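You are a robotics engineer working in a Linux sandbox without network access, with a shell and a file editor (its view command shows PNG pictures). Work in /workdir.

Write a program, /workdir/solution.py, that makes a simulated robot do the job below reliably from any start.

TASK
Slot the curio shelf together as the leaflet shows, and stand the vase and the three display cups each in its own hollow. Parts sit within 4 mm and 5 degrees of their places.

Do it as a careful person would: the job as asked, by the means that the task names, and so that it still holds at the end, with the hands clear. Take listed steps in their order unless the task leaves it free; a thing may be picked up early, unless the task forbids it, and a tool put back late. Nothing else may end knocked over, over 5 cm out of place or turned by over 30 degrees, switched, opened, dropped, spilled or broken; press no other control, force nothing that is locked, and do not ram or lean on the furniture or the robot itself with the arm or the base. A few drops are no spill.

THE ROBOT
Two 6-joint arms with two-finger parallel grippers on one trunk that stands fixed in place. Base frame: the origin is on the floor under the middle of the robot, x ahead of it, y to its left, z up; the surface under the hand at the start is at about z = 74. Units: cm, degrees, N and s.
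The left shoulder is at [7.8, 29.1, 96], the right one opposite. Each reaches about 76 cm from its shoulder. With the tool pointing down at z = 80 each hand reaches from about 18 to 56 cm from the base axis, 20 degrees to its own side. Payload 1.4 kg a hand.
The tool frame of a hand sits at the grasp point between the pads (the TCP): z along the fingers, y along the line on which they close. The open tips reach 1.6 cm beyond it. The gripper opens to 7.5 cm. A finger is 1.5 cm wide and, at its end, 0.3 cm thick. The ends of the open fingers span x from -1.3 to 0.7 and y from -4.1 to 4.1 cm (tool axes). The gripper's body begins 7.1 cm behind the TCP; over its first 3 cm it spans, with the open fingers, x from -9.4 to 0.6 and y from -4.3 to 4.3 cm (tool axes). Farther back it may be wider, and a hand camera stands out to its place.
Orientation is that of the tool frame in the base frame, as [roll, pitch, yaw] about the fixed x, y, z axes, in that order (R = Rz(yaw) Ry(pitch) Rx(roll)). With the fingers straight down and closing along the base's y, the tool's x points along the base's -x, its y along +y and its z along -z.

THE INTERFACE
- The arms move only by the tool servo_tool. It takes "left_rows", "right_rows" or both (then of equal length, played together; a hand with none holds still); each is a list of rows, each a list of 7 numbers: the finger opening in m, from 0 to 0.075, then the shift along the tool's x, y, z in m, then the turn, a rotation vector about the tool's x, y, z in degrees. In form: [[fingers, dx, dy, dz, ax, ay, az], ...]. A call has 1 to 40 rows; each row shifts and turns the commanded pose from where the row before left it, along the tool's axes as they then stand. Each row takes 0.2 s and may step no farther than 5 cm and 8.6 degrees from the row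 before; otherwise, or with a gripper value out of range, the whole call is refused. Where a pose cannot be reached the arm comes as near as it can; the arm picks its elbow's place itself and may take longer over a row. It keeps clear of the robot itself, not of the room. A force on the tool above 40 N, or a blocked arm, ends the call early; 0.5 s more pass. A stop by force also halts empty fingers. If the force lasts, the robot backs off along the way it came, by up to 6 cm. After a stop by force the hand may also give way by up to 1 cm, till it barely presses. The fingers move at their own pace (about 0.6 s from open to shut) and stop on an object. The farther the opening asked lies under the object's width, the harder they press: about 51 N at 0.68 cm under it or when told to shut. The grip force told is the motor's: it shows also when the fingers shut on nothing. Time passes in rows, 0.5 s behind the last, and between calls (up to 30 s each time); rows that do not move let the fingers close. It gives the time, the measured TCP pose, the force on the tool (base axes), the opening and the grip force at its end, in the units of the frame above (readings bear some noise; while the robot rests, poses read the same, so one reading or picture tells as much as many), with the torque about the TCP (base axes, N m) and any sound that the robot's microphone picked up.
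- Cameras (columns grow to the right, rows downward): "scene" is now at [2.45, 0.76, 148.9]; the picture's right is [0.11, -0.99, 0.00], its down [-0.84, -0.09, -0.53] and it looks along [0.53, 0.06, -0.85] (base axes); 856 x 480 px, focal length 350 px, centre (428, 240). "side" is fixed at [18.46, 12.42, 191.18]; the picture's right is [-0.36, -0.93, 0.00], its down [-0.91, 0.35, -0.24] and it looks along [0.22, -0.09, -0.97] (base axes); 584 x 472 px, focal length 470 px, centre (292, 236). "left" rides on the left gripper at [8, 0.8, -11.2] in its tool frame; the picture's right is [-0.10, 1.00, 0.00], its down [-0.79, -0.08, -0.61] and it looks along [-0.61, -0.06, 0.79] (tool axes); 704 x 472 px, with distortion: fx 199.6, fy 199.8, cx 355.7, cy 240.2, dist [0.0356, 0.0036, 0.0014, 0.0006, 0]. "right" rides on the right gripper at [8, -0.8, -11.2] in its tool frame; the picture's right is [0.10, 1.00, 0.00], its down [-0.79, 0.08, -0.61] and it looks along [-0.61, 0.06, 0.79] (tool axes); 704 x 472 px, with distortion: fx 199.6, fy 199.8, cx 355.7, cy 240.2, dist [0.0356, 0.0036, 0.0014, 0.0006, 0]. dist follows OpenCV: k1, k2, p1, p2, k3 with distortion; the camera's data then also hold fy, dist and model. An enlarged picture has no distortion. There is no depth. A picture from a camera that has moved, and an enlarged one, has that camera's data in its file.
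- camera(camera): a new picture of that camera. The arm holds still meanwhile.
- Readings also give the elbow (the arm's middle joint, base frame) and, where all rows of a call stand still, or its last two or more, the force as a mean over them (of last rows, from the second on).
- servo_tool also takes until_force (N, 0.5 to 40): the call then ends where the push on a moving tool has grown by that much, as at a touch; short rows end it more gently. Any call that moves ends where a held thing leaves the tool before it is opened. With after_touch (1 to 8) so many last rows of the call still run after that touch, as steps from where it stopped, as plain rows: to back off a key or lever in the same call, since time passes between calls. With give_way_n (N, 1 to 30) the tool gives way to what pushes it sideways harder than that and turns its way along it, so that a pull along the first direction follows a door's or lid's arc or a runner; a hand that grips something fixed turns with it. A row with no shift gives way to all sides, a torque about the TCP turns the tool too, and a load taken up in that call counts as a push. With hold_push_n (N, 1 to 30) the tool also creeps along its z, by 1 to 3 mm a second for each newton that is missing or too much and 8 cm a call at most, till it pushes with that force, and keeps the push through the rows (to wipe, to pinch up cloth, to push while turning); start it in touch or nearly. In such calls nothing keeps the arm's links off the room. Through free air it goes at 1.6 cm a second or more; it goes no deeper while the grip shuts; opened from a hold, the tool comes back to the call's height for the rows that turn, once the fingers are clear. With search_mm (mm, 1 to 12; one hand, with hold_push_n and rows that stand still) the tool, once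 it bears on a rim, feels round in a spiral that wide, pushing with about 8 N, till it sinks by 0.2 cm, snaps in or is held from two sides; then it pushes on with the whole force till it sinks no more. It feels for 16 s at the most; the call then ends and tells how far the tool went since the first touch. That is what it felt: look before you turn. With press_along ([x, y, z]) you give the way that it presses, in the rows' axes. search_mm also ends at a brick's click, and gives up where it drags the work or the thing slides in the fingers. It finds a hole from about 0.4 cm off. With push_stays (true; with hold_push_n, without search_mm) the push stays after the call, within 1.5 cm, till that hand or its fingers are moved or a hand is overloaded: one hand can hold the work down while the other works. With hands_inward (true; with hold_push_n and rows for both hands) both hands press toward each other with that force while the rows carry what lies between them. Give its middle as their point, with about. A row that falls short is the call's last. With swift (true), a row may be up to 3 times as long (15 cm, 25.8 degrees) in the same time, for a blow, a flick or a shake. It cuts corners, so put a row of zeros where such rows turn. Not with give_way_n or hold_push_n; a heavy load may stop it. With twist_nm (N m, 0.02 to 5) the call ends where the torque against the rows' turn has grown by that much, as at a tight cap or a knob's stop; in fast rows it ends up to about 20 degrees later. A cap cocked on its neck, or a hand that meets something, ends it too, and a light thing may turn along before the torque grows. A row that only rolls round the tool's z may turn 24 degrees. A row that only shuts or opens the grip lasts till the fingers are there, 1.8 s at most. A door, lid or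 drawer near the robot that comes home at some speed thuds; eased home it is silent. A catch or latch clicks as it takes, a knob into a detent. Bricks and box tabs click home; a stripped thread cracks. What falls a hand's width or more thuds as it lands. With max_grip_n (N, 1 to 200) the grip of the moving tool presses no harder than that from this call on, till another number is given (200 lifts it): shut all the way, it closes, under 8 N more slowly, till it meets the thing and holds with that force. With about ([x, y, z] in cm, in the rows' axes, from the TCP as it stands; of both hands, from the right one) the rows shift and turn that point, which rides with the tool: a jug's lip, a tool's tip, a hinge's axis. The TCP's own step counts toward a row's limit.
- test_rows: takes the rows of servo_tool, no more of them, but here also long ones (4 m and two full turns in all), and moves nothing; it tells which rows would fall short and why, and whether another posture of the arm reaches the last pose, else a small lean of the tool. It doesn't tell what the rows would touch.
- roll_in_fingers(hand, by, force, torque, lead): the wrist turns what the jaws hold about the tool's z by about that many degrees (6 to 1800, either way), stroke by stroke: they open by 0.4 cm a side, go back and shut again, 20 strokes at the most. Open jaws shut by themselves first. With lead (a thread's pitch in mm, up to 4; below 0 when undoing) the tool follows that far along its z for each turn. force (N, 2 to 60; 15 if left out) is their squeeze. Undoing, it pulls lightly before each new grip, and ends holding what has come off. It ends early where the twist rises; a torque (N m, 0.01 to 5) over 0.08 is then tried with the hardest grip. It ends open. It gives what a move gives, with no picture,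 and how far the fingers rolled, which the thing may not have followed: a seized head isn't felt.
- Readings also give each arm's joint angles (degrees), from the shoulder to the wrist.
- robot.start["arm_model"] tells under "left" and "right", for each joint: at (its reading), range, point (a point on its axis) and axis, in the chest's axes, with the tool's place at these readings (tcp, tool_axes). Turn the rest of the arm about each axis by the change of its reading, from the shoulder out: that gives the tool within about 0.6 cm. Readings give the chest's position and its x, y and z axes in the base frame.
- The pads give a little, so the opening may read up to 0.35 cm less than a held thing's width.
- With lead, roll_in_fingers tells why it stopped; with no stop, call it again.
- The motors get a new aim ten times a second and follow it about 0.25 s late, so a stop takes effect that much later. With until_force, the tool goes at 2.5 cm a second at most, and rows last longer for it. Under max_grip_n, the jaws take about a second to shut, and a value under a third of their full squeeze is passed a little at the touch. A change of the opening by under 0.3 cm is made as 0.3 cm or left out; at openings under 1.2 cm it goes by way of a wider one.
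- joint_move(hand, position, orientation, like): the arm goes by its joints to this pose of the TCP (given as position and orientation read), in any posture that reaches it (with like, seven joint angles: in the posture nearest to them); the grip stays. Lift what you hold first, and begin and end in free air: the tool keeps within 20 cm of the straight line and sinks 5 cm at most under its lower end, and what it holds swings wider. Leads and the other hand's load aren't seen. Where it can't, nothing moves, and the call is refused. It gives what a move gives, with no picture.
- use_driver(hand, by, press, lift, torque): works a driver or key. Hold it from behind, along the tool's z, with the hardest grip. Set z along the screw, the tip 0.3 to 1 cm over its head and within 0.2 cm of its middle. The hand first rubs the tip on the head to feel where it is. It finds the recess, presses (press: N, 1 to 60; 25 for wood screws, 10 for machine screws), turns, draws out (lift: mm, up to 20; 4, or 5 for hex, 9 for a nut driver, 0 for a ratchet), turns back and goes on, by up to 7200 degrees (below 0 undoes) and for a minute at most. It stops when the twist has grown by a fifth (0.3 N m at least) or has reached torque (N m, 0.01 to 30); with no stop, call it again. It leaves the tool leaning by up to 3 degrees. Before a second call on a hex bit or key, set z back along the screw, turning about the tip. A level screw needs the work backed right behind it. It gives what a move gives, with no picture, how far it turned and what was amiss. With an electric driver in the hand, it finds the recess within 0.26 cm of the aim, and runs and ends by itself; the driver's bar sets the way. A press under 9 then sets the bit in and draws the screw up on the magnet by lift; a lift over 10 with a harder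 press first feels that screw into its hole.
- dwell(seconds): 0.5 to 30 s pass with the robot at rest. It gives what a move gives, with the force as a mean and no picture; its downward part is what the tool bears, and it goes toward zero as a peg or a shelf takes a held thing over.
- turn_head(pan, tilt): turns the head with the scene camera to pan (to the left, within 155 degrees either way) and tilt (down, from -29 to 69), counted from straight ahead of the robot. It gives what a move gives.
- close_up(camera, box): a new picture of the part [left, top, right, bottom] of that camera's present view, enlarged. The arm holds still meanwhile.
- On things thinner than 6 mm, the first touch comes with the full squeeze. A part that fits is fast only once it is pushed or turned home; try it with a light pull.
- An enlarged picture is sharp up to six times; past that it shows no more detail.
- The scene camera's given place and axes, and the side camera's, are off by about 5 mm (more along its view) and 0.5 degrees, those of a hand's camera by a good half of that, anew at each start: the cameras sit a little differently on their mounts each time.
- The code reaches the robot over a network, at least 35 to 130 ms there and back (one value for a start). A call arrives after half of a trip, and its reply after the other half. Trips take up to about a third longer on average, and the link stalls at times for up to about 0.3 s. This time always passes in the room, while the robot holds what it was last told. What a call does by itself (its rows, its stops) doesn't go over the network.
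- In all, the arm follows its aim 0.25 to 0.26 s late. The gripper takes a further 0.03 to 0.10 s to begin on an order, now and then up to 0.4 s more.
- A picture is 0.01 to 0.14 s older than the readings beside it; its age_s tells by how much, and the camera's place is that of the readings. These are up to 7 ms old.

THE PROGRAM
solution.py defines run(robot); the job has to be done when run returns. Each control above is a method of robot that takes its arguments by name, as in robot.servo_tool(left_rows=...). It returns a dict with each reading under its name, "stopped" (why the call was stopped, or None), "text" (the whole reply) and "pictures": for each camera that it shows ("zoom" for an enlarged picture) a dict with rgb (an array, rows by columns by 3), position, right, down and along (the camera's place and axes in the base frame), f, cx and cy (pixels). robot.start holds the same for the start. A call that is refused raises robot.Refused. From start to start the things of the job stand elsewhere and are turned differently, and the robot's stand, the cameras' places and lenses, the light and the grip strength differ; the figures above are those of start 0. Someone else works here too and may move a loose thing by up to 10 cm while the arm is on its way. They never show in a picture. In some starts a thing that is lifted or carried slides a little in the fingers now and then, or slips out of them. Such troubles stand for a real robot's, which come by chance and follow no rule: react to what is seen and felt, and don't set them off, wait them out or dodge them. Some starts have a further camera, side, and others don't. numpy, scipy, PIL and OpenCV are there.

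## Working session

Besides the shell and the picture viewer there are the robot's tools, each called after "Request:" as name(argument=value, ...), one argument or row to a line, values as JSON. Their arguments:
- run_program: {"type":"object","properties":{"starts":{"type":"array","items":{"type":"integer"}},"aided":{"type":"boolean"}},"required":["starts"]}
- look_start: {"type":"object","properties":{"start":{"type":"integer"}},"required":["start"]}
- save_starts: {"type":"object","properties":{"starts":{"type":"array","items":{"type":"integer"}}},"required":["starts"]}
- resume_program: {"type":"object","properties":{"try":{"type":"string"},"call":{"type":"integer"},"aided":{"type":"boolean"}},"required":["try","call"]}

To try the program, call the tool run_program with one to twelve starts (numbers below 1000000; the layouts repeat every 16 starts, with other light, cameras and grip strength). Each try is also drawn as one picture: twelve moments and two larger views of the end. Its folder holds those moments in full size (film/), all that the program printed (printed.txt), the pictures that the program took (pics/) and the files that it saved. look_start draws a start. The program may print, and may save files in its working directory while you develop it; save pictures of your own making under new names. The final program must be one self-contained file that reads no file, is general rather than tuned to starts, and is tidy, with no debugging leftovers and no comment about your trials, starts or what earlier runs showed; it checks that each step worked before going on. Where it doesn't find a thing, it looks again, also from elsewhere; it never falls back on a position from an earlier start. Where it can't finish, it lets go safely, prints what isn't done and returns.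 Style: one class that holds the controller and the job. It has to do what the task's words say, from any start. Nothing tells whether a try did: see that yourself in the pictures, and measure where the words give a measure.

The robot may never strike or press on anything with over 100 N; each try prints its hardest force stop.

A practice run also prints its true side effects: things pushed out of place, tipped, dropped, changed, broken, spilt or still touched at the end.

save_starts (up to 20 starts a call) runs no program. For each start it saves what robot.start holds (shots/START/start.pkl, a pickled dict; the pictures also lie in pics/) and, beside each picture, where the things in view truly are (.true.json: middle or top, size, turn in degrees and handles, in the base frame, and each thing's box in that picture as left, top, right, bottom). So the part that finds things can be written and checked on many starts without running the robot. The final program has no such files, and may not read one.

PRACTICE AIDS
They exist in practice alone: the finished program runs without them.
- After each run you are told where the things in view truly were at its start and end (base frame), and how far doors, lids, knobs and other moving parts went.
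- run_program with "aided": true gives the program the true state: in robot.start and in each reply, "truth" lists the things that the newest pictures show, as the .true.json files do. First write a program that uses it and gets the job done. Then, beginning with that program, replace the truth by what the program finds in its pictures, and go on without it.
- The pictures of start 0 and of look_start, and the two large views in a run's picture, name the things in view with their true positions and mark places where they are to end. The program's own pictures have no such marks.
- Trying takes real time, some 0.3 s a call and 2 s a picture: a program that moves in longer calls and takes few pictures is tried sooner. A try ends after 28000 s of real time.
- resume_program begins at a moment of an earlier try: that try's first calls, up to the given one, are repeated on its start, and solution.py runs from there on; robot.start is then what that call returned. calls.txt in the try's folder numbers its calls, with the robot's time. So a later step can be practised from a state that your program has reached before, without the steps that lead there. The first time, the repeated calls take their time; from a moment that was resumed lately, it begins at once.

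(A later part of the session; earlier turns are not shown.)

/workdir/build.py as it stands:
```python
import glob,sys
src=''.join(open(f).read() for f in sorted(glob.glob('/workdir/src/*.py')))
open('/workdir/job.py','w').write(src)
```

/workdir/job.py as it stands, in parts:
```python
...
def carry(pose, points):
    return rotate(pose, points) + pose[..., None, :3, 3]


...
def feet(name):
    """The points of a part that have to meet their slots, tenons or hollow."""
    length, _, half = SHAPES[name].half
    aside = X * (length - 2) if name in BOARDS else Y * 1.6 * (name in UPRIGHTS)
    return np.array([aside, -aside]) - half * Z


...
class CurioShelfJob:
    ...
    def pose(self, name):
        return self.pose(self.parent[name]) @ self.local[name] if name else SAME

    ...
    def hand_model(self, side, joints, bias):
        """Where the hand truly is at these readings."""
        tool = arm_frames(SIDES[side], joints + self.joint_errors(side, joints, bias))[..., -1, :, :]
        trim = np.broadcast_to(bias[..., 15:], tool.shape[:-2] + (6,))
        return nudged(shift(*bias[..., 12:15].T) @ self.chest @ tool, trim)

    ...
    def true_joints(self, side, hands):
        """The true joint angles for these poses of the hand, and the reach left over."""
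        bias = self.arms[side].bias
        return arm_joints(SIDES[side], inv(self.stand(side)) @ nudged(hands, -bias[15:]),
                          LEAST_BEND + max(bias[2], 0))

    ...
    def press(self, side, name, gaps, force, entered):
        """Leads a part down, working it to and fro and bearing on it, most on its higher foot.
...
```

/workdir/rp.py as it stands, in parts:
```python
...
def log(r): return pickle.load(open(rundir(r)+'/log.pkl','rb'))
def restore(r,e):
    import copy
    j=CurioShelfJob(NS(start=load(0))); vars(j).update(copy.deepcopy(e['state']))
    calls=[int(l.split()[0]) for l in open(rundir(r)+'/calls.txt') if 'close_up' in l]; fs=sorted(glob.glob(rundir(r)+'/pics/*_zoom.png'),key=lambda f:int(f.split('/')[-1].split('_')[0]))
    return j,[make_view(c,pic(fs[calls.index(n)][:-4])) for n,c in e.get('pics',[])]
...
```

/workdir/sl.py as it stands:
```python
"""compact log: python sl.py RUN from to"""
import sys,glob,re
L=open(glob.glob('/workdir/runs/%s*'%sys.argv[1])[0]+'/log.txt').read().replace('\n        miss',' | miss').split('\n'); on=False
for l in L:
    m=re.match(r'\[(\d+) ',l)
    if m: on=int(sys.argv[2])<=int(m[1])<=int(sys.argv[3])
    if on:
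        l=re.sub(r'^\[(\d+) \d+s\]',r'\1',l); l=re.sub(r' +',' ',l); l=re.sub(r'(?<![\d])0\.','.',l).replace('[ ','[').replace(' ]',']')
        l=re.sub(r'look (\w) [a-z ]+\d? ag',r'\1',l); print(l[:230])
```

Request:
run_program(
  starts=[68,76,64,66,67,69,70,79],
  aided=true,
)

```text
start 68: the program ran to its end; ended at 1368 s after 648 calls; force stops 0; side effects: none; picture: runs/023_start68/film.png
truly, at the start (base frame, cm): shelf plinth middle [60.1, 18.4, 75.3], turned 92.0 degrees; short upright middle [43.8, -10.4, 79.0], turned -83.0 degrees; short upright middle [44.5, -16.4, 79.0], turned -83.0 degrees; short upright middle [45.1, -22.3, 79.0], turned -83.0 degrees; short upright middle [53.3, -9.3, 79.0], turned -83.0 degrees; short upright middle [54.0, -15.3, 79.0], turned -83.0 degrees; tall upright middle [54.7, -21.3, 82.6], turned -83.0 degrees; medium shelf board middle [38.5, 28.9, 74.6], turned -91.0 degrees; display cup middle [35.3, 46.6, 75.5], turned 167.0 degrees; long shelf board middle [48.0, 20.8, 74.6], turned -97.0 degrees; display cup middle [53.2, 51.9, 75.5], turned 99.0 degrees; short shelf board middle [42.3, 1.6, 74.6], turned 166.0 degrees; display cup middle [51.5, 43.9, 75.5], turned 75.0 degrees; bud vase middle [81.2, 45.4, 78.8], turned 18.0 degrees; notched bearer middle [51.5, -47.2, 75.0], turned 0.0 degrees; drip pan middle [51.5, -36.5, 75.1], turned 0.0 degrees
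truly, at the end (base frame, cm): shelf plinth middle [60.1, 18.4, 75.3], turned 92.0 degrees; short upright middle [60.7, 4.9, 79.6], turned -88.0 degrees; short upright middle [60.4, 12.9, 86.8], turned -87.0 degrees; short upright middle [59.9, 27.2, 94.0], turned -88.0 degrees; short upright middle [60.1, 18.9, 79.6], turned -88.0 degrees; short upright middle [60.3, 17.1, 94.0], turned -87.0 degrees; tall upright middle [59.6, 31.9, 83.2], turned -88.0 degrees; medium shelf board middle [60.4, 11.9, 83.2], turned 93.0 degrees; display cup middle [60.7, 8.6, 85.0], turned 55.0 degrees; long shelf board middle [60.0, 22.4, 90.4], turned 93.0 degrees; display cup middle [60.1, 22.2, 92.2], turned 34.0 degrees; short shelf board middle [60.1, 22.2, 97.6], turned -88.0 degrees; display cup middle [60.2, 22.2, 99.4], turned 28.0 degrees; bud vase middle [59.8, 25.5, 81.0], turned 27.0 degrees
        miss 0.04 above [0.03 0.03] lean 0.1  at [0.01 0.04]
[642 1358s]   placed real 1694s robot 1417s
[648 1367s] SURVEY 0s missing [] built 13 off {}
[648 1367s] END real 1703s

start 76: the program ran to its end; ended at 1383 s after 674 calls; force stops 0; side effects: none; picture: runs/023_start76/film.png
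truly, at the start (base frame, cm): shelf plinth middle [49.4, 7.3, 75.3], turned 93.0 degrees; short upright middle [39.8, -17.5, 79.0], turned -74.0 degrees; short upright middle [41.4, -23.3, 79.0], turned -74.0 degrees; short upright middle [43.1, -29.0, 79.0], turned -74.0 degrees; short upright middle [49.1, -14.9, 79.0], turned -74.0 degrees; short upright middle [50.7, -20.7, 79.0], turned -74.0 degrees; tall upright middle [52.3, -26.5, 82.6], turned -74.0 degrees; medium shelf board middle [22.3, 10.0, 74.6], turned -106.0 degrees; display cup middle [42.0, 29.8, 75.5], turned -32.0 degrees; long shelf board middle [36.0, 3.5, 74.6], turned -91.0 degrees; display cup middle [29.8, 41.4, 75.5], turned -80.0 degrees; short shelf board middle [20.1, -9.2, 74.6], turned -103.0 degrees; display cup middle [48.2, 44.0, 75.5], turned -143.0 degrees; bud vase middle [51.3, 34.1, 78.8], turned 152.0 degrees; drip pan middle [36.5, -46.5, 75.1], turned 0.0 degrees; notched bearer middle [36.5, -57.2, 75.0], turned 0.0 degrees
truly, at the end (base frame, cm): shelf plinth middle [49.4, 7.3, 75.3], turned 93.0 degrees; short upright middle [49.0, 16.1, 94.0], turned -87.0 degrees; short upright middle [49.8, 1.8, 86.8], turned -87.0 degrees; short upright middle [49.4, 7.8, 79.6], turned -87.0 degrees; short upright middle [50.2, -6.2, 79.6], turned -87.0 degrees; short upright middle [49.6, 6.2, 94.0], turned -86.0 degrees; tall upright middle [48.7, 20.8, 83.2], turned -87.0 degrees; medium shelf board middle [49.8, 0.8, 83.2], turned 93.0 degrees; display cup middle [49.9, -2.5, 85.0], turned -96.0 degrees; long shelf board middle [49.3, 11.3, 90.4], turned 93.0 degrees; display cup middle [49.2, 11.2, 92.2], turned 177.0 degrees; short shelf board middle [49.3, 11.2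, 97.6], turned -87.0 degrees; display cup middle [49.2, 11.1, 99.4], turned 134.0 degrees; bud vase middle [48.9, 14.4, 81.0], turned 165.0 degrees
        miss 0.04 above [0.01 0.01] lean 0.1  at [-0.03 -0.02]
[668 1372s]   placed real 1590s robot 1330s
[674 1382s] SURVEY 1s missing [] built 13 off {}
[674 1382s] END real 1598s

start 64: the program ran to its end; ended at 1518 s after 749 calls; force stops 0; side effects: none; picture: runs/023_start64/film.png
truly, at the start (base frame, cm): shelf plinth middle [55.1, 16.6, 75.3], turned -93.0 degrees; short upright middle [44.3, -11.9, 79.0], turned -84.0 degrees; short upright middle [44.9, -17.8, 79.0], turned -84.0 degrees; short upright middle [45.5, -23.8, 79.0], turned -84.0 degrees; short upright middle [53.9, -10.9, 79.0], turned -84.0 degrees; short upright middle [54.5, -16.9, 79.0], turned -84.0 degrees; tall upright middle [55.1, -22.8, 82.6], turned -84.0 degrees; medium shelf board middle [31.5, 29.3, 74.6], turned -85.0 degrees; display cup middle [50.7, 42.1, 75.5], turned 132.0 degrees; long shelf board middle [41.9, 14.9, 74.6], turned -97.0 degrees; display cup middle [66.2, 53.4, 75.5], turned 97.0 degrees; short shelf board middle [32.9, -7.0, 74.6], turned -66.0 degrees; display cup middle [40.0, 46.5, 75.5], turned 42.0 degrees; bud vase middle [64.1, 42.1, 78.8], turned 5.0 degrees; notched bearer middle [46.5, -47.2, 75.0], turned 0.0 degrees; drip pan middle [46.5, -36.5, 75.1], turned 0.0 degrees
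truly, at the end (base frame, cm): shelf plinth middle [55.1, 16.6, 75.3], turned -93.0 degrees; short upright middle [55.7, 30.0, 79.6], turned -93.0 degrees; short upright middle [55.3, 22.0, 86.8], turned -92.0 degrees; short upright middle [55.1, 17.7, 94.0], turned -93.0 degrees; short upright middle [55.1, 16.0, 79.6], turned -93.0 degrees; short upright middle [54.7, 7.7, 94.0], turned 87.0 degrees; tall upright middle [54.4, 3.0, 83.2], turned -93.0 degrees; medium shelf board middle [55.4, 23.0, 83.2], turned -93.0 degrees; display cup middle [55.6, 26.3, 85.0], turned 111.0 degrees; long shelf board middle [54.8, 12.5, 90.4], turned -93.0 degrees; display cup middle [54.8, 12.6, 92.2], turned 40.0 degrees; short shelf board middle [54.9, 12.8, 97.6], turned -93.0 degrees; display cup middle [55.0, 12.7, 99.4], turned -52.0 degrees; bud vase middle [54.6, 9.6, 81.0], turned -28.0 degrees
        miss 0.04 above [0.03 0.03] lean 0.3  at [ 0.03 -0.02]
[743 1508s]   placed real 2019s robot 1687s
[749 1518s] SURVEY 1s missing [] built 13 off {}
[749 1518s] END real 2031s

start 66: the program ran to its end; ended at 1142 s after 569 calls; force stops 0; side effects: none; picture: runs/023_start66/film.png
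truly, at the start (base frame, cm): shelf plinth middle [56.1, 6.8, 75.3], turned -81.0 degrees; short upright middle [41.9, -15.8, 79.0], turned -91.0 degrees; short upright middle [41.8, -21.8, 79.0], turned -91.0 degrees; short upright middle [41.6, -27.8, 79.0], turned -91.0 degrees; short upright middle [51.5, -16.0, 79.0], turned -91.0 degrees; short upright middle [51.4, -22.0, 79.0], turned -91.0 degrees; tall upright middle [51.2, -28.0, 82.6], turned -91.0 degrees; medium shelf board middle [29.2, 16.7, 74.6], turned -89.0 degrees; display cup middle [36.3, 38.1, 75.5], turned -69.0 degrees; long shelf board middle [41.6, 12.4, 74.6], turned -85.0 degrees; display cup middle [69.0, 32.7, 75.5], turned 167.0 degrees; short shelf board middle [31.2, -10.5, 74.6], turned -102.0 degrees; display cup middle [65.3, 43.3, 75.5], turned -31.0 degrees; bud vase middle [46.7, 33.2, 78.8], turned 48.0 degrees; drip pan middle [46.5, -41.5, 75.1], turned 0.0 degrees; notched bearer middle [46.5, -52.2, 75.0], turned 0.0 degrees
truly, at the end (base frame, cm): shelf plinth middle [56.1, 6.8, 75.3], turned -81.0 degrees; short upright middle [54.0, 20.2, 79.6], turned -81.0 degrees; short upright middle [55.3, 12.2, 86.8], turned -81.0 degrees; short upright middle [57.4, -1.9, 94.0], turned -82.0 degrees; short upright middle [56.2, 6.3, 79.6], turned -81.0 degrees; short upright middle [56.0, 8.0, 94.0], turned -82.0 degrees; tall upright middle [58.1, -6.5, 83.2], turned -81.0 degrees; medium shelf board middle [55.1, 13.2, 83.2], turned -81.0 degrees; display cup middle [54.5, 16.5, 85.0], turned -50.0 degrees; long shelf board middle [56.7, 2.9, 90.4], turned -81.0 degrees; display cup middle [56.7, 3.1, 92.2], turned 145.0 degrees; short shelf board middle [56.7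, 3.0, 97.6], turned -82.0 degrees; display cup middle [56.6, 3.1, 99.4], turned -67.0 degrees; bud vase middle [57.1, -0.1, 81.0], turned -29.0 degrees
        miss 0.08 above [-0. -0.] lean 0.2  at [-0.08  0.01]
[563 1132s]   placed real 1414s robot 1155s
[569 1142s] SURVEY 1s missing [] built 13 off {}
[569 1142s] END real 1421s

start 67: the program ran to its end; ended at 1401 s after 688 calls; force stops 2, the hardest at 40 N; side effects: none; picture: runs/023_start67/film.png
truly, at the start (base frame, cm): shelf plinth middle [52.2, 2.6, 75.3], turned -88.0 degrees; short upright middle [41.3, -19.8, 79.0], turned -100.0 degrees; short upright middle [40.3, -25.7, 79.0], turned -100.0 degrees; short upright middle [39.3, -31.6, 79.0], turned -100.0 degrees; short upright middle [50.8, -21.4, 79.0], turned -100.0 degrees; short upright middle [49.8, -27.3, 79.0], turned -100.0 degrees; tall upright middle [48.8, -33.2, 82.6], turned -100.0 degrees; medium shelf board middle [25.7, 19.0, 74.6], turned -98.0 degrees; display cup middle [53.7, 26.5, 75.5], turned -76.0 degrees; long shelf board middle [36.3, 5.8, 74.6], turned -100.0 degrees; display cup middle [50.9, 42.6, 75.5], turned 112.0 degrees; short shelf board middle [24.9, -7.8, 74.6], turned -96.0 degrees; display cup middle [30.4, 34.4, 75.5], turned 47.0 degrees; bud vase middle [70.8, 38.8, 78.8], turned 83.0 degrees; slotted block middle [45.0, -26.5, 75.0], turned -100.0 degrees; leaflet middle [69.7, 10.2, 87.3], turned -90.0 degrees
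truly, at the end (base frame, cm): shelf plinth middle [52.2, 2.6, 75.3], turned -88.0 degrees; short upright middle [51.7, 16.1, 79.6], turned -88.0 degrees; short upright middle [52.3, 3.8, 94.0], turned -88.0 degrees; short upright middle [52.6, -6.2, 94.0], turned -88.0 degrees; short upright middle [52.3, 2.1, 79.6], turned -88.0 degrees; short upright middle [52.1, 8.1, 86.8], turned -88.0 degrees; tall upright middle [52.7, -10.9, 83.2], turned -88.0 degrees; medium shelf board middle [52.0, 9.1, 83.2], turned -88.0 degrees; display cup middle [51.7, 12.4, 85.0], turned -100.0 degrees; long shelf board middle [52.4, -1.4, 90.4], turned -88.0 degrees; display cup middle [52.5, -1.3, 92.2], turned 9.0 degrees; short shelf board middle [52.5, -1.2, 97.6], turned -88.0 degrees; display cup middle [52.6, -1.2, 99.4], turned -22.0 degrees; bud vase middle [52.6, -4.4, 81.0], turned 37.0 degrees
        miss 0.04 above [0.04 0.04] lean 0.0  at [0.04 0.02]
[682 1391s]   placed real 1747s robot 1448s
[688 1400s] SURVEY 1s missing [] built 13 off {}
[688 1400s] END real 1755s

start 69: the program ran to its end; ended at 1330 s after 655 calls; force stops 0; side effects: none; picture: runs/023_start69/film.png
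truly, at the start (base frame, cm): shelf plinth middle [56.0, 5.5, 75.3], turned -72.0 degrees; short upright middle [44.0, -17.4, 79.0], turned -107.0 degrees; short upright middle [42.3, -23.2, 79.0], turned -107.0 degrees; short upright middle [40.5, -28.9, 79.0], turned -107.0 degrees; short upright middle [53.2, -20.2, 79.0], turned -107.0 degrees; short upright middle [51.5, -25.9, 79.0], turned -107.0 degrees; tall upright middle [49.7, -31.7, 82.6], turned -107.0 degrees; medium shelf board middle [37.0, 27.0, 74.6], turned 106.0 degrees; display cup middle [63.6, 29.2, 75.5], turned -159.0 degrees; long shelf board middle [40.9, 3.5, 74.6], turned -89.0 degrees; display cup middle [49.0, 29.9, 75.5], turned 29.0 degrees; short shelf board middle [32.1, -2.3, 74.6], turned -91.0 degrees; display cup middle [55.6, 41.0, 75.5], turned -172.0 degrees; bud vase middle [33.5, 41.7, 78.8], turned 50.0 degrees; slotted block middle [46.9, -24.6, 75.0], turned -107.0 degrees; drip pan middle [46.5, -46.5, 75.1], turned 0.0 degrees
truly, at the end (base frame, cm): shelf plinth middle [56.0, 5.5, 75.3], turned -72.0 degrees; short upright middle [51.7, 18.3, 79.6], turned -72.0 degrees; short upright middle [54.2, 10.7, 86.8], turned -72.0 degrees; short upright middle [58.8, -2.9, 94.0], turned -72.0 degrees; short upright middle [56.1, 5.0, 79.6], turned -72.0 degrees; short upright middle [55.6, 6.6, 94.0], turned -72.0 degrees; tall upright middle [60.3, -7.3, 83.2], turned -72.0 degrees; medium shelf board middle [53.9, 11.6, 83.2], turned -72.0 degrees; display cup middle [52.9, 14.8, 85.0], turned -147.0 degrees; long shelf board middle [57.2, 1.7, 90.4], turned -71.0 degrees; display cup middle [57.1, 1.9, 92.2], turned 33.0 degrees; short shelf board middle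 [57.2, 1.9, 97.6], turned -72.0 degrees; display cup middle [57.1, 1.9, 99.4], turned 140.0 degrees; bud vase middle [58.2, -1.1, 81.0], turned -43.0 degrees
        miss 0.10 above [0. 0.] lean 0.2  at [-0.09  0.04]
[649 1320s]   placed real 1636s robot 1347s
[655 1330s] SURVEY 1s missing [] built 13 off {}
[655 1330s] END real 1645s

start 70: the program ran to its end; ended at 1128 s after 571 calls; force stops 0; side effects: none; picture: runs/023_start70/film.png
truly, at the start (base frame, cm): shelf plinth middle [56.4, 7.8, 75.3], turned -82.0 degrees; short upright middle [44.9, -17.8, 79.0], turned -85.0 degrees; short upright middle [45.4, -23.8, 79.0], turned -85.0 degrees; short upright middle [46.0, -29.8, 79.0], turned -85.0 degrees; short upright middle [54.4, -16.9, 79.0], turned -85.0 degrees; short upright middle [55.0, -22.9, 79.0], turned -85.0 degrees; tall upright middle [55.5, -28.9, 82.6], turned -85.0 degrees; medium shelf board middle [30.0, 24.4, 74.6], turned -86.0 degrees; display cup middle [39.2, 29.3, 75.5], turned 60.0 degrees; long shelf board middle [42.1, 4.8, 74.6], turned -87.0 degrees; display cup middle [43.6, 45.2, 75.5], turned -166.0 degrees; short shelf board middle [30.8, -1.2, 74.6], turned -99.0 degrees; display cup middle [64.6, 38.1, 75.5], turned 144.0 degrees; bud vase middle [72.2, 31.1, 78.8], turned 90.0 degrees; notched bearer middle [46.5, -52.2, 75.0], turned 0.0 degrees; drip pan middle [46.5, -41.5, 75.1], turned 0.0 degrees
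truly, at the end (base frame, cm): shelf plinth middle [56.4, 7.8, 75.3], turned -82.0 degrees; short upright middle [54.6, 21.2, 79.6], turned -82.0 degrees; short upright middle [55.7, 13.3, 86.8], turned -82.0 degrees; short upright middle [57.6, -0.9, 94.0], turned -82.0 degrees; short upright middle [56.5, 7.3, 79.6], turned -82.0 degrees; short upright middle [56.3, 9.0, 94.0], turned -82.0 degrees; tall upright middle [58.3, -5.6, 83.2], turned -82.0 degrees; medium shelf board middle [55.5, 14.2, 83.2], turned -82.0 degrees; display cup middle [55.1, 17.4, 85.0], turned -20.0 degrees; long shelf board middle [57.0, 3.9, 90.4], turned -82.0 degrees; display cup middle [57.0, 3.9, 92.2], turned 110.0 degrees; short shelf board middle [57.0, 4.0, 97.6], turned 98.0 degrees; display cup middle [56.9, 4.0, 99.4], turned 108.0 degrees; bud vase middle [57.5, 0.9, 81.0], turned 67.0 degrees
        miss 0.08 above [0.01 0.01] lean 0.1  at [-0.06 -0.04]
[565 1119s]   placed real 1382s robot 1130s
[571 1128s] SURVEY 1s missing [] built 13 off {}
[571 1128s] END real 1397s

start 79: the program ran to its end; ended at 1172 s after 571 calls; force stops 0; side effects: none; picture: runs/023_start79/film.png
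truly, at the start (base frame, cm): shelf plinth middle [51.5, 7.6, 75.3], turned -79.0 degrees; short upright middle [43.7, -14.4, 79.0], turned -91.0 degrees; short upright middle [43.5, -20.4, 79.0], turned -91.0 degrees; short upright middle [43.4, -26.4, 79.0], turned -91.0 degrees; short upright middle [53.3, -14.6, 79.0], turned -91.0 degrees; short upright middle [53.1, -20.6, 79.0], turned -91.0 degrees; tall upright middle [53.0, -26.6, 82.6], turned -91.0 degrees; medium shelf board middle [33.4, 31.8, 74.6], turned 177.0 degrees; display cup middle [57.5, 30.3, 75.5], turned 22.0 degrees; long shelf board middle [36.5, 2.8, 74.6], turned -86.0 degrees; display cup middle [40.9, 46.3, 75.5], turned -6.0 degrees; short shelf board middle [28.2, -15.7, 74.6], turned 89.0 degrees; display cup middle [28.3, 43.0, 75.5], turned -160.0 degrees; bud vase middle [54.9, 40.4, 78.8], turned 80.0 degrees; drip pan middle [41.5, -41.5, 75.1], turned 0.0 degrees; notched bearer middle [41.5, -52.2, 75.0], turned 0.0 degrees
truly, at the end (base frame, cm): shelf plinth middle [51.5, 7.6, 75.3], turned -79.0 degrees; short upright middle [48.8, 20.9, 79.6], turned -79.0 degrees; short upright middle [50.4, 13.1, 86.8], turned -79.0 degrees; short upright middle [53.1, -1.0, 94.0], turned -79.0 degrees; short upright middle [51.6, 7.2, 79.6], turned -79.0 degrees; short upright middle [51.2, 8.8, 94.0], turned -80.0 degrees; tall upright middle [54.1, -5.6, 83.2], turned -79.0 degrees; medium shelf board middle [50.2, 14.1, 83.2], turned -79.0 degrees; display cup middle [49.6, 17.3, 85.0], turned 4.0 degrees; long shelf board middle [52.2, 3.7, 90.4], turned -79.0 degrees; display cup middle [52.2, 3.9, 92.2], turned -125.0 degrees; short shelf board middle [52.2, 3.9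, 97.6], turned -79.0 degrees; display cup middle [52.1, 3.8, 99.4], turned 80.0 degrees; bud vase middle [53.0, 0.7, 81.0], turned 40.0 degrees
        miss 0.08 above [0. 0.] lean 0.3  at [-0.04 -0.06]
[565 1161s]   placed real 1395s robot 1158s
[571 1171s] SURVEY 1s missing [] built 13 off {}
[571 1171s] END real 1403s
```

```bash
cd /workdir; cp -r src src_v5
python ev2.py 023 | cut -c1-1800; python ins.py -q 023;  python ins.py 023 | grep "FAIL\|p6\|R|" | cut -c1-220
```

```text
== 64 182(PR medium board) press 3 RIM; 200(TL blue cup) ** call 201 display cup at [57.1 39.4 75.5] 125.0 nearest known [50.7 42.1 75.5]; 202 Setback: the blue cup isnt where it was.; 209 S built 4; 369(PR long board) press 3 RIM; 511(PR u2) NOT IN; 528(PR u2) press 3 RIM; 535 NOT IN; 576(PR u2) press 3 RIM; 583 NOT IN; 600(PR u2) press 3 RIM; 607 NOT IN; 694(PR short board) press 3 RIM; 718(TL red cup) ** call 719 display cup at [40.8 46.3 75.5] 39.0 nearest known [40 46.5 75.5]
== 66 76(PR u4) press 3 RIM; 136(TL medium board) ** call 137 medium shelf board at [30.2 26.6 74.6] -90.0 nearest known [29.2 16.7 74.6]; 138 Setback: the medium board isnt where it was.; 145 S built 3; 343(PL long board) press 3 RIM; 482(TR short board) ** call 483 short shelf board at [31.8 -10.4 74.6] -101.0 nearest known [31.2 -10.5 74.6]; 518(PL short board) press 3 RIM
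== 67 132(PR tall upR) press 3 RIM; 156(TL medium board) ** call 157 medium shelf board at [26.3 18.7 74.6] -96.0 nearest known [25.7 19 74.6]; 156 !! call 157 [stopped in row 1 (left hand): the force on the tool passed its limit at 40 N (the readings are from after the stop); the commanded pose is now the measured one] [11.3, 14.4, 0.0, 152.1, 7.2, 52.3, -81.5] [0.2, -10.6, ; 295(PR u2) NOT IN; 316(PR u2) press 3 RIM; 321 !! call 322 [stopped in row 25 (right hand): the force on the tool passed its limit at 40 N (the readings are from after the stop); the commanded pose is now the measured one] [-5.3, 23.1, 0.0, 102.0, 34.5, 24.2, -66.4] [46.6, 61.; 321 Setback: the right arm stopped: stopped in row 25 (right hand): the force on the tool passed its limit at 40 N (the readings are from after the stop); the commanded pose is now the measured one.; 332 S built 6; 366(PL u2) press 3 RIM; 453(TL yellow cup) ** call 454 display cup at [51.5 42.5 75.5] 113.0 nearest known [50.9 42.6 75.5]; 552(PR u1) press 3 RIM; 578(TL short board) ** call 579 short shelf board at [25.5 -8.9 74.7] -96.0 nearest known [24.9 -7.8 74.6]; 645(PR red cup) Setback: the plinth isnt where it should be.; 651 S built 12; 654(PR red cup) Setback: the plinth isnt where it should be.; 660 S built 12
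== 68 367(PR long board) press 3 RIM; 540(PL short board) Setback: the plinth isnt where it should be.; 546 S built 11; 549(PL short board) Setback: the plinth isnt where it should be.; 555 S built 11; 555 PLACE left short board on None; 576 S built 11; 599(PL short board) press 3 RIM
== 69 175(PR medium board) press 3 RIM; 306(PR u3) Setback: the u3 doesnt sit right.; 316 S built 6; 397(PR long board) press 3 RIM
== 70 35(PL u5) press 3 RIM; 133(TL medium board) ** call 134 medium shelf board at [33.1 29.2 74.6] -87.0 nearest known [30 24.4 74.6]; 520(PR short board) press 3 RIM
== 76 134(TL medium board) PLACE left medium board on None; 155 S built 3; 157(TR medium board) ** call 158 medium shelf board at [24 -27.8 74.6] -73.0 nearest known [28.9 -24 76.1]; 159 Setback: the medium board isnt where it was.; 166 S missing [medium board] built 3; 180(TL medium board) PLACE left medium board on None; 199 S built 3; 245(PR medium board) press 3 RIM; 567(PL u5) DRAW right short board; 575 ** call 577 short shelf board at [21.7 -7.9 74.6] -103.0 nearest known [20.1 -9.2 74.6]; 575 ** call 579 short shelf board at [23.3 -7.8 74.6] -106.0 nearest known [21.7 -7.9 74.6]; 584 S built 11; 625(PR short board) press 3 RIM
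== 79 
{'upright': 'direct 0, worked in 40, failed 8, looks/try 6.8', 'tall': 'direct 0, worked in 8, failed 0, looks/try 6.8', 'board': 'direct 0, worked in 24, failed 2, looks/try 6.0', 'cup': 'direct 24, worked in 0, failed 2, looks/try 4.1', 'vase': 'direct 8, worked in 0, failed 0, looks/try 4.2'}
64 165 r medium board OK h2.02,2.06@-.09,-.01 e-.12,.05,.04|h1.23,1.44@-.13,-.01|p3R|h.02,.04@-.06,.03|h.02,.04@-.03,-.02
64 352 r long board OK h2.05,2.10@-.05,-.07 e-.03,.04,-.03|h1.20,1.24@-.06,-.00|p3R|h.08,.08@-.09,.01|h.02,-.01@-.04,-.03
64 487 r short upright FAIL h2.15,2.17@-.14,-.02 e-.17,-.10,.05|h.60,.64@-.07,-.01|p3i|h1.50,1.44@.62,.10
64 511 r short upright FAIL h1.96,1.97@-.08,-.15 e-.08,-.04,.07|h1.19,1.19@.02,-.02|p3R|h1.49,1.39@.63,-.11
64 535 r short upright FAIL h2.26,2.26@-.21,-.11 e-.09,-.03,.06|h.91,.90@-.07,.00|p3i|h1.49,1.38@.70,.13
64 559 r short upright FAIL h1.86,1.87@-.17,-.03 e-.18,-.06,-.03|h1.17,1.16@-.09,.00|p3R|h1.47,1.39@.61,.04
64 583 r short upright FAIL h1.81,1.84@-.30,-.19 e-.12,-.07,.02|h1.17,1.18@-.14,-.04|p3R|h1.48,1.39@.63,.04
64 681 r short board OK h2.03,1.99@-.11,-.01 e-.20,.06,.00|h1.17,1.23@-.04,-.02|p3R|h.06,.05@.02,.05|h.01,-.01@.01,.04
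66 59 r short upright OK h1.88,1.88@-.16,.04 e-.06,.01,.08|h1.16,1.15@-.02,.18|p3R|h.08,.08@.03,.11|h.01,.01@-.01,.05
66 329 l long board OK h2.02,2.04@-.12,-.03 e-.03,.01,.03|h1.31,1.18@-.07,-.12|p3R|h.04,.05@-.11,-.05|h.01,-.00@-.01,-.02
66 401 r short upright OK h1.88,1.88@-.07,-.09 e-.11,-.06,-.05|h1.39,1.38@-.05,-.02|p3R|h.10,.13@-.14,.06|h.01,.01@-.01,.05
66 501 l short board OK h1.95,1.97@-.10,-.06 e.01,.09,-.04|h1.17,1.10@-.11,.04|p3R|h.01,.04@.06,-.03|h-.03,-.01@.05,-.04
67 111 r tall upright OK h1.77,1.77@-.08,-.05 e.02,.10,.07|h1.17,1.15@.00,.00|p3R|h.08,.07@-.04,-.00|h-.00,.00@.02,-.02
67 271 r short upright FAIL h2.03,2.01@-.08,.10 e.01,-.00,-.06|h.85,.86@-.15,.02|p3i|h1.49,1.36@.33,.41
67 295 r short upright FAIL h1.92,1.94@.18,-.10 e.04,-.06,-.06|h1.16,1.15@.13,-.11|p3R|h1.44,1.38@.26,.62
67 352 l short upright OK h1.93,1.91@.08,-.17 e.08,-.02,.02|h1.15,1.12@.06,-.06|p3R|h.03,-.01@-.04,-.03|h-.00,.00@-.02,-.02
67 410 l long board OK h1.97,2.02@-.13,.01 e-.01,.03,-.01|h1.32,1.17@-.09,-.12|p3R|h-.02,.00@-.07,-.09|h.03,-.00@-.03,-.05
67 535 r short upright OK h1.84,1.82@-.06,.13 e-.02,.02,.02|h1.39,1.34@.04,.09|p3R|h.09,.08@.05,-.09|h.01,.01@.07,-.05
67 642 r red cup FAIL 
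67 651 r red cup FAIL 
68 350 r long board OK h1.94,1.98@-.05,.05 e.02,.06,-.04|h1.29,1.17@-.09,.05|p3R|h.05,.08@-.06,.03|h-.01,-.01@-.06,.00
68 537 l short board FAIL 
68 546 l short board FAIL 
68 585 l short board OK h1.90,1.92@-.10,-.04 e.03,.20,-.08|h1.12,1.15@-.14,-.00|p3R|h-.01,-.02@.07,.02|h-.02,-.03@.03,-.00
69 157 r medium board OK h1.98,1.92@-.15,-.06 e.02,.04,.05|h1.29,1.30@-.12,.02|p3R|h.13,.08@-.06,-.05|h.05,.02@.03,-.05
69 271 r short upright FAIL h1.86,1.88@-.20,-.05 e-.09,-.12,-.01|h1.19,1.18@-.11,.07|p3R|h.07,-.03@.19,.17|h-.28,-.03@-.48,-.07
69 384 r long board OK h2.20,2.22@-.10,-.06 e.04,-.02,-.00|h1.16,1.28@-.08,.05|p3R|h.02,-.04@-.11,.03|h.02,-.02@-.04,.01
69 461 r short upright OK h2.14,2.14@-.18,-.04 e-.02,-.10,.03|h1.37,1.34@-.14,.04|p3R|h.04,.00@-.00,.10|h-.00,.00@-.02,.07
69 591 r short board OK h1.90,1.94@-.06,-.10 e-.07,.07,.02|h1.24,1.32@-.13,-.16|p3R|h.07,.04@.08,.01|h.01,-.01@.05,-.00
70 17 l short upright OK h1.97,1.98@-.05,.05 e-.02,-.01,.07|h1.15,1.15@.09,-.01|p3R|h.08,.20@.08,.00|h.00,-.01@.02,.06
70 507 r short board OK h2.22,2.25@-.12,.03 e.01,-.02,.02|h1.10,1.16@-.06,-.01|p3R|h.01,.01@.08,-.06|h.00,-.01@.05,-.05
76 228 r medium board OK h1.84,1.88@-.14,-.04 e-.04,-.01,-.03|h1.17,1.14@-.06,-.00|p3R|h.01,-.01@.07,-.14|h.01,.00@.03,-.01
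76 413 r long board OK h1.94,1.99@-.09,.00 e-.00,-.01,-.04|h1.30,1.19@-.09,.09|p3R|h-.01,-.02@-.00,.08|h-.01,-.03@-.00,.08
76 611 r short board OK h2.06,2.13@-.10,-.02 e-.02,-.00,.00|h1.17,1.13@-.07,-.09|p3R|h.04,.01@-.01,.02|h.01,-.02@-.01,.02
```

```bash
cd /workdir; python sl.py 023_start64 484 512 | cut -c1-200; python sl.py 023_start67 305 325 | cut -c1-330;  python sl.py 023_start67 146 162 | cut -c1-330; python sl.py 023_start69 290 330 | cut -c1-200
```

```text
484 r .80/.69 hand [-.01 .1 .01] .2° part [.01 -. -.02] .2°
485 width 1.13 51.1
487 r .76/.76 hand [-.15 .04 -.2] .1° part [-.11 .02 .05] 2.5°
487 PLACE right short upright 2 on plinth
490 r .63/.79 hand [-.1 .02 -.35] .3° part [. . .] .1° err [-.12 -.04 -.01] yaw -.2 | miss .34 above [2.36 2.41] lean 1.3 at [-.3 -.17]
490 watch left
492 l .80/.75 hand [-.03 .02 .19] .3° part [.02 -.01 -.05] 2.2°
496 r .76/.76 hand [-.31 .31 -.34] .3° part [-.03 -.02 .03] 1.0° err [-.18 -.09 .01] yaw -.6 | miss .65 above [2.06 1.98] lean 1.4 at [-.48 .43]
500 r .73/.76 hand [.03 .03 .09] .1° part [.01 .01 -.] .4° err [-.17 -.1 .05] yaw -.3 | miss .14 above [2.15 2.17] lean .4 at [-.14 -.02]
504 r .77/.75 hand [.01 -.01 .04] .0° part [.02 . -.] .4° err [-.17 -.11 .02] yaw -.2 | miss .07 above [.6 .64] lean .8 at [-.07 -.01]
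504 press 3 in
509 r .75/.76 hand [.01 -.05 .07] .1° part [-.01 . .01] .2° err [-.17 -.07 .07] yaw .3 | miss .63 above [1.5 1.44] lean 2.1 at [.62 .1]
511 NOT IN real 1304s robot 1062s
511 PLACE right short upright 2 on plinth
308 r .75/.76 hand [-.18 -.05 -.08] .1° part [.01 . -.] .1° err [.09 -.02 -.04] yaw -.4 | miss .32 above [1.55 1.57] lean .6 at [.02 -.31]
312 r .78/.76 hand [.06 -.05 -.01] .2° part [.01 .01 -.01] .2° err [.04 -.06 -.06] yaw .0 | miss .21 above [1.92 1.94] lean .4 at [.18 -.1]
316 r .71/.76 hand [.05 .02 .04] .1° part [-.03 .01 .02] .4° err [.07 -.05 -.03] yaw .0 | miss .17 above [1.16 1.15] lean .5 at [.13 -.11]
316 press 3 RIM
321 r .73/.77 hand [-.05 .17 .07] .2° part [.03 . -.02] .4° err [.04 .01 .02] yaw .2 | miss .68 above [1.44 1.38] lean 2.1 at [.26 .62]
 !! call 322 ['stopped in row 25 (right hand): the force on the tool passed its limit at 40 N (the readings are from after the stop); the commanded pose is now the measured one'] [-5.3, 23.1, .0, 102.0, 34.5, 24.2, -66.4] [46.6, 6
Setback: the right arm stopped: stopped in row 25 (right hand): the force on the tool passed its limit at 40 N (the readings are from after the stop); the commanded pose is now the measured one.
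148 SURVEY 1s missing [] built 3 off {}
148 TAKE left medium board w 5.8 at [-1. . 1.31] q [12. 14. 153. 8. 53. -82.]
150 l .91/.88 hand [.57 .3 .19] .7° part [.05 .02 .] .1°
152 l .90/.85 hand [.31 .24 .13] .3° part [.05 .02 .] .0°
154 l .90/.85 hand [. .11 .1] .1° part [.01 .01 .] .1°
156 l .91/.88 hand [-.02 .05 .04] .0° part [.02 .01 .] .1°
 ** call 157 medium shelf board at [26.3 18.7 74.6] -96.0 nearest known [25.7 19. 74.6]
 !! call 157 ['stopped in row 1 (left hand): the force on the tool passed its limit at 40 N (the readings are from after the stop); the commanded pose is now the measured one'] [11.3, 14.4, .0, 152.1, 7.2, 52.3, -81.5] [.2, -10.6,
158 width 5.7 59.2
160 l .89/.85 hand [-.07 -.07 -.16] .2° part [-.15 .07 -.04] 1.2°
160 PLACE left medium board on plinth
292 r .70/.80 hand [.04 -.05 .09] .2° part [-. .01 .] .2° err [-.09 -.12 -.01] yaw 1.2 | miss .20 above [1.86 1.88] lean .3 at [-.2 -.05]
296 r .70/.80 hand [-.04 .03 -.06] .1° part [. .01 .01] .2° err [-.07 -.06 .] yaw 1.4 | miss .14 above [1.19 1.18] lean .3 at [-.11 .07]
296 press 3 RIM
301 r .66/.79 hand [-.24 .18 -.07] .5° part [-.07 .01 .04] 1.1° err [-.08 -.05 .07] yaw 2.8 | miss .27 above [.07 -.03] lean 1.8 at [.19 .17]
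306 r .68/.80 hand [.23 -.16 -.07] .5° part [-.1 -.2 -.18] 4.7° err [-.12 -.14 -.13] yaw 1.7 | miss .50 above [-.28 -.03] lean 4.6 at [-.48 -.07]
Setback: the short upright 3 doesn't sit right.
316 SURVEY 1s missing [] built 6 off {}
316 TAKE left short upright 3 w 1.2 at [-. -.52 2.1] q [29. 39. 80. 30. 124. 41.]
318 l .75/.79 hand [-.34 -.58 .] .5° part [.08 -.15 .22] 4.9°
320 l .82/.78 hand [-.36 -.44 -.1] .8° part [-.01 -.02 -.07] .2°
322 l .81/.80 hand [.02 -. .01] .1° part [-.01 .02 -.01] .1°
324 l .67/.79 hand [.02 .05 .01] .1° part [. . .] .1°
326 l .78/.79 hand [.02 -.04 .08] .1° part [-.01 .05 -.03] .2°
327 width 1.13 50.7
329 l .75/.79 hand [-.01 -.05 -.16] .2° part [-.16 -.04 .03] 2.0°
329 PLACE left short upright 3 on plinth
```

```bash
cd /workdir; cat > t35.py <<'E'
from rp import *
r,n=sys.argv[1],int(sys.argv[2]); L=[e for e in log(r) if 'pics' in e]; k=[e['n'] for e in L].index(n); e=L[k]
j,_=restore(r,{**e,'pics':[]}); j.local=e['after']; side,name=e['args'][:2]; arm=j.arms[side]
a2=L[k+1]['state']['arms'][side]; arm.bias=a2.bias
print('q',arm.joints,'aim-q',arm.aim-arm.joints,'way',arm.way,'cmd-q',arm.command-arm.joints,'bias',arm.bias[:6],'spare',j.true_joints(side,j.pose(side))[1]); print('next q-q',a2.joints-arm.joints)
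foot=carry(j.local[name],feet(name)).mean(0); P=inv(j.pose('plinth'))
def f(q): return carry(P@j.hand_model(side,q,arm.bias),foot)[0]-carry(P@j.hand_model(side,arm.joints,arm.bias),foot)[0]
def play(s,aims,**k):
    for q in aims[::3]: print(q-arm.joints,f(q))
    raise SystemExit
j.play=play
gaps=np.array([[0,0,float(sys.argv[3])]]*2); j.press(side,name,gaps,3,True)
E
python t35.py 023_start64 505 .6
```

```text
Traceback (most recent call last):
  File "/workdir/t35.py", line 2, in <module>
    r,n=sys.argv[1],int(sys.argv[2]); L=[e for e in log(r) if 'pics' in e]; k=[e['n'] for e in L].index(n); e=L[k]
                                                                              ~~~~~~~~~~~~~~~~~~~~~~~~~^^^
ValueError: 505 is not in list
```

```bash
cd /workdir; python t35.py 023_start64 504 .6; python t35.py 023_start67 316 1.15; grep -n "^ *50[4-6] \|^ *32[12] " runs/023_start64/calls.txt | cut -c1-200; head -3 runs/023_start64/calls.txt | cut -c1-300
```

```text
q [ 46.6  47.4  54.5  29.3 129.8  31.6] aim-q [ 0.1  -0.45  0.33  0.02  0.04 -0.19] way [-1. -1.  1. -1. -1.  1.] cmd-q [-0.13 -2.53  2.19 -2.13 -0.58  0.36] bias [-0.12 -0.41  0.26  1.75  0.99  0.91] spare 3.2989189868340034
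next q-q [-0.2 -0.9  1.2 -2.6  0.4 -0.2]
[ 0.1  -0.45  0.33  0.02  0.04 -0.19] [ 0.04 -0.13  0.23]
[-0.02 -0.96  2.19 -1.77 -1.26 -1.54] [-0.05 -0.25 -0.23]
[-0.14 -1.47  3.82 -2.33 -1.27 -1.34] [ 0.31 -0.43 -0.69]
[-0.06  1.57 -1.24  1.88  0.74  1.32] [ 0.38 -0.12 -1.1 ]
[ 0.54  3.54 -4.43  4.67  1.87  2.98] [ 0.04 -0.38 -1.46]
[ 0.24 -0.02  2.88 -0.51 -0.35  0.19] [ 0.42 -0.87 -1.82]
[-0.72 -1.52  6.25 -3.97 -3.14 -2.98] [ 0.76 -0.59 -2.08]
[-0.3   0.6   2.65 -1.2  -2.07 -1.65] [ 0.41 -0.6  -2.33]
[0.45 1.89 0.22 2.49 0.42 1.56] [ 0.54 -1.12 -2.54]
[0.16 1.73 0.83 2.44 0.26 1.49] [ 0.91 -1.09 -2.77]
[-0.    1.21  2.25  0.95 -1.05 -0.06] [ 0.84 -1.17 -3.03]
q [ 46.   53.1  44.4  44.2 115.7  36.6] aim-q [-0.1   0.66 -0.68  0.19  0.   -0.01] way [ 1. -1.  1. -1.  1. -1.] cmd-q [ 0.73 -3.49  3.19 -2.36  1.14 -0.98] bias [ 0.21 -0.85  0.13  5.23  0.46 -0.49] spare 1.902762689257429
next q-q [ 0.3 -1.8  3.7 -3.8  0.3  0.1]
[-0.1   0.66 -0.68  0.19  0.   -0.01] [ 0.02  0.13 -0.26]
[-0.08 -0.12  1.45 -1.49 -0.91 -1.43] [-0.07 -0.09 -0.59]
[-0.13 -1.42  4.43 -2.82 -0.91 -1.3 ] [ 0.29 -0.43 -0.91]
[-0.12  1.11  0.33  0.27  0.52  1.32] [ 0.41 -0.18 -1.28]
[ 0.43  2.99 -2.48  2.31  1.34  2.94] [ 0.05 -0.41 -1.7 ]
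[ 0.24 -0.54  5.07 -2.59 -0.25  0.23] [ 0.41 -0.97 -2.14]
[-0.6  -1.58  7.48 -4.99 -2.25 -3.  ] [ 0.78 -0.73 -2.34]
[-0.23  0.65  3.61 -2.39 -1.49 -1.61] [ 0.43 -0.71 -2.53]
[ 0.39  1.24  2.59 -0.16  0.29  1.6 ] [ 0.54 -1.24 -2.71]
[ 0.09  0.96  3.42 -0.37  0.17  1.52] [ 0.92 -1.26 -2.9 ]
[-0.    0.81  4.09 -1.22 -0.76  0.01] [ 0.85 -1.34 -3.1 ]
321:321 635.9 s servo_tool
322:322 641.2 s servo_tool
504:504 1007.3 s close_up
505:505 1016.4 s servo_tool
506:506 1018.6 s servo_tool
1 4.3 s servo_tool
2 8.7 s servo_tool
3 9.8 s turn_head
```

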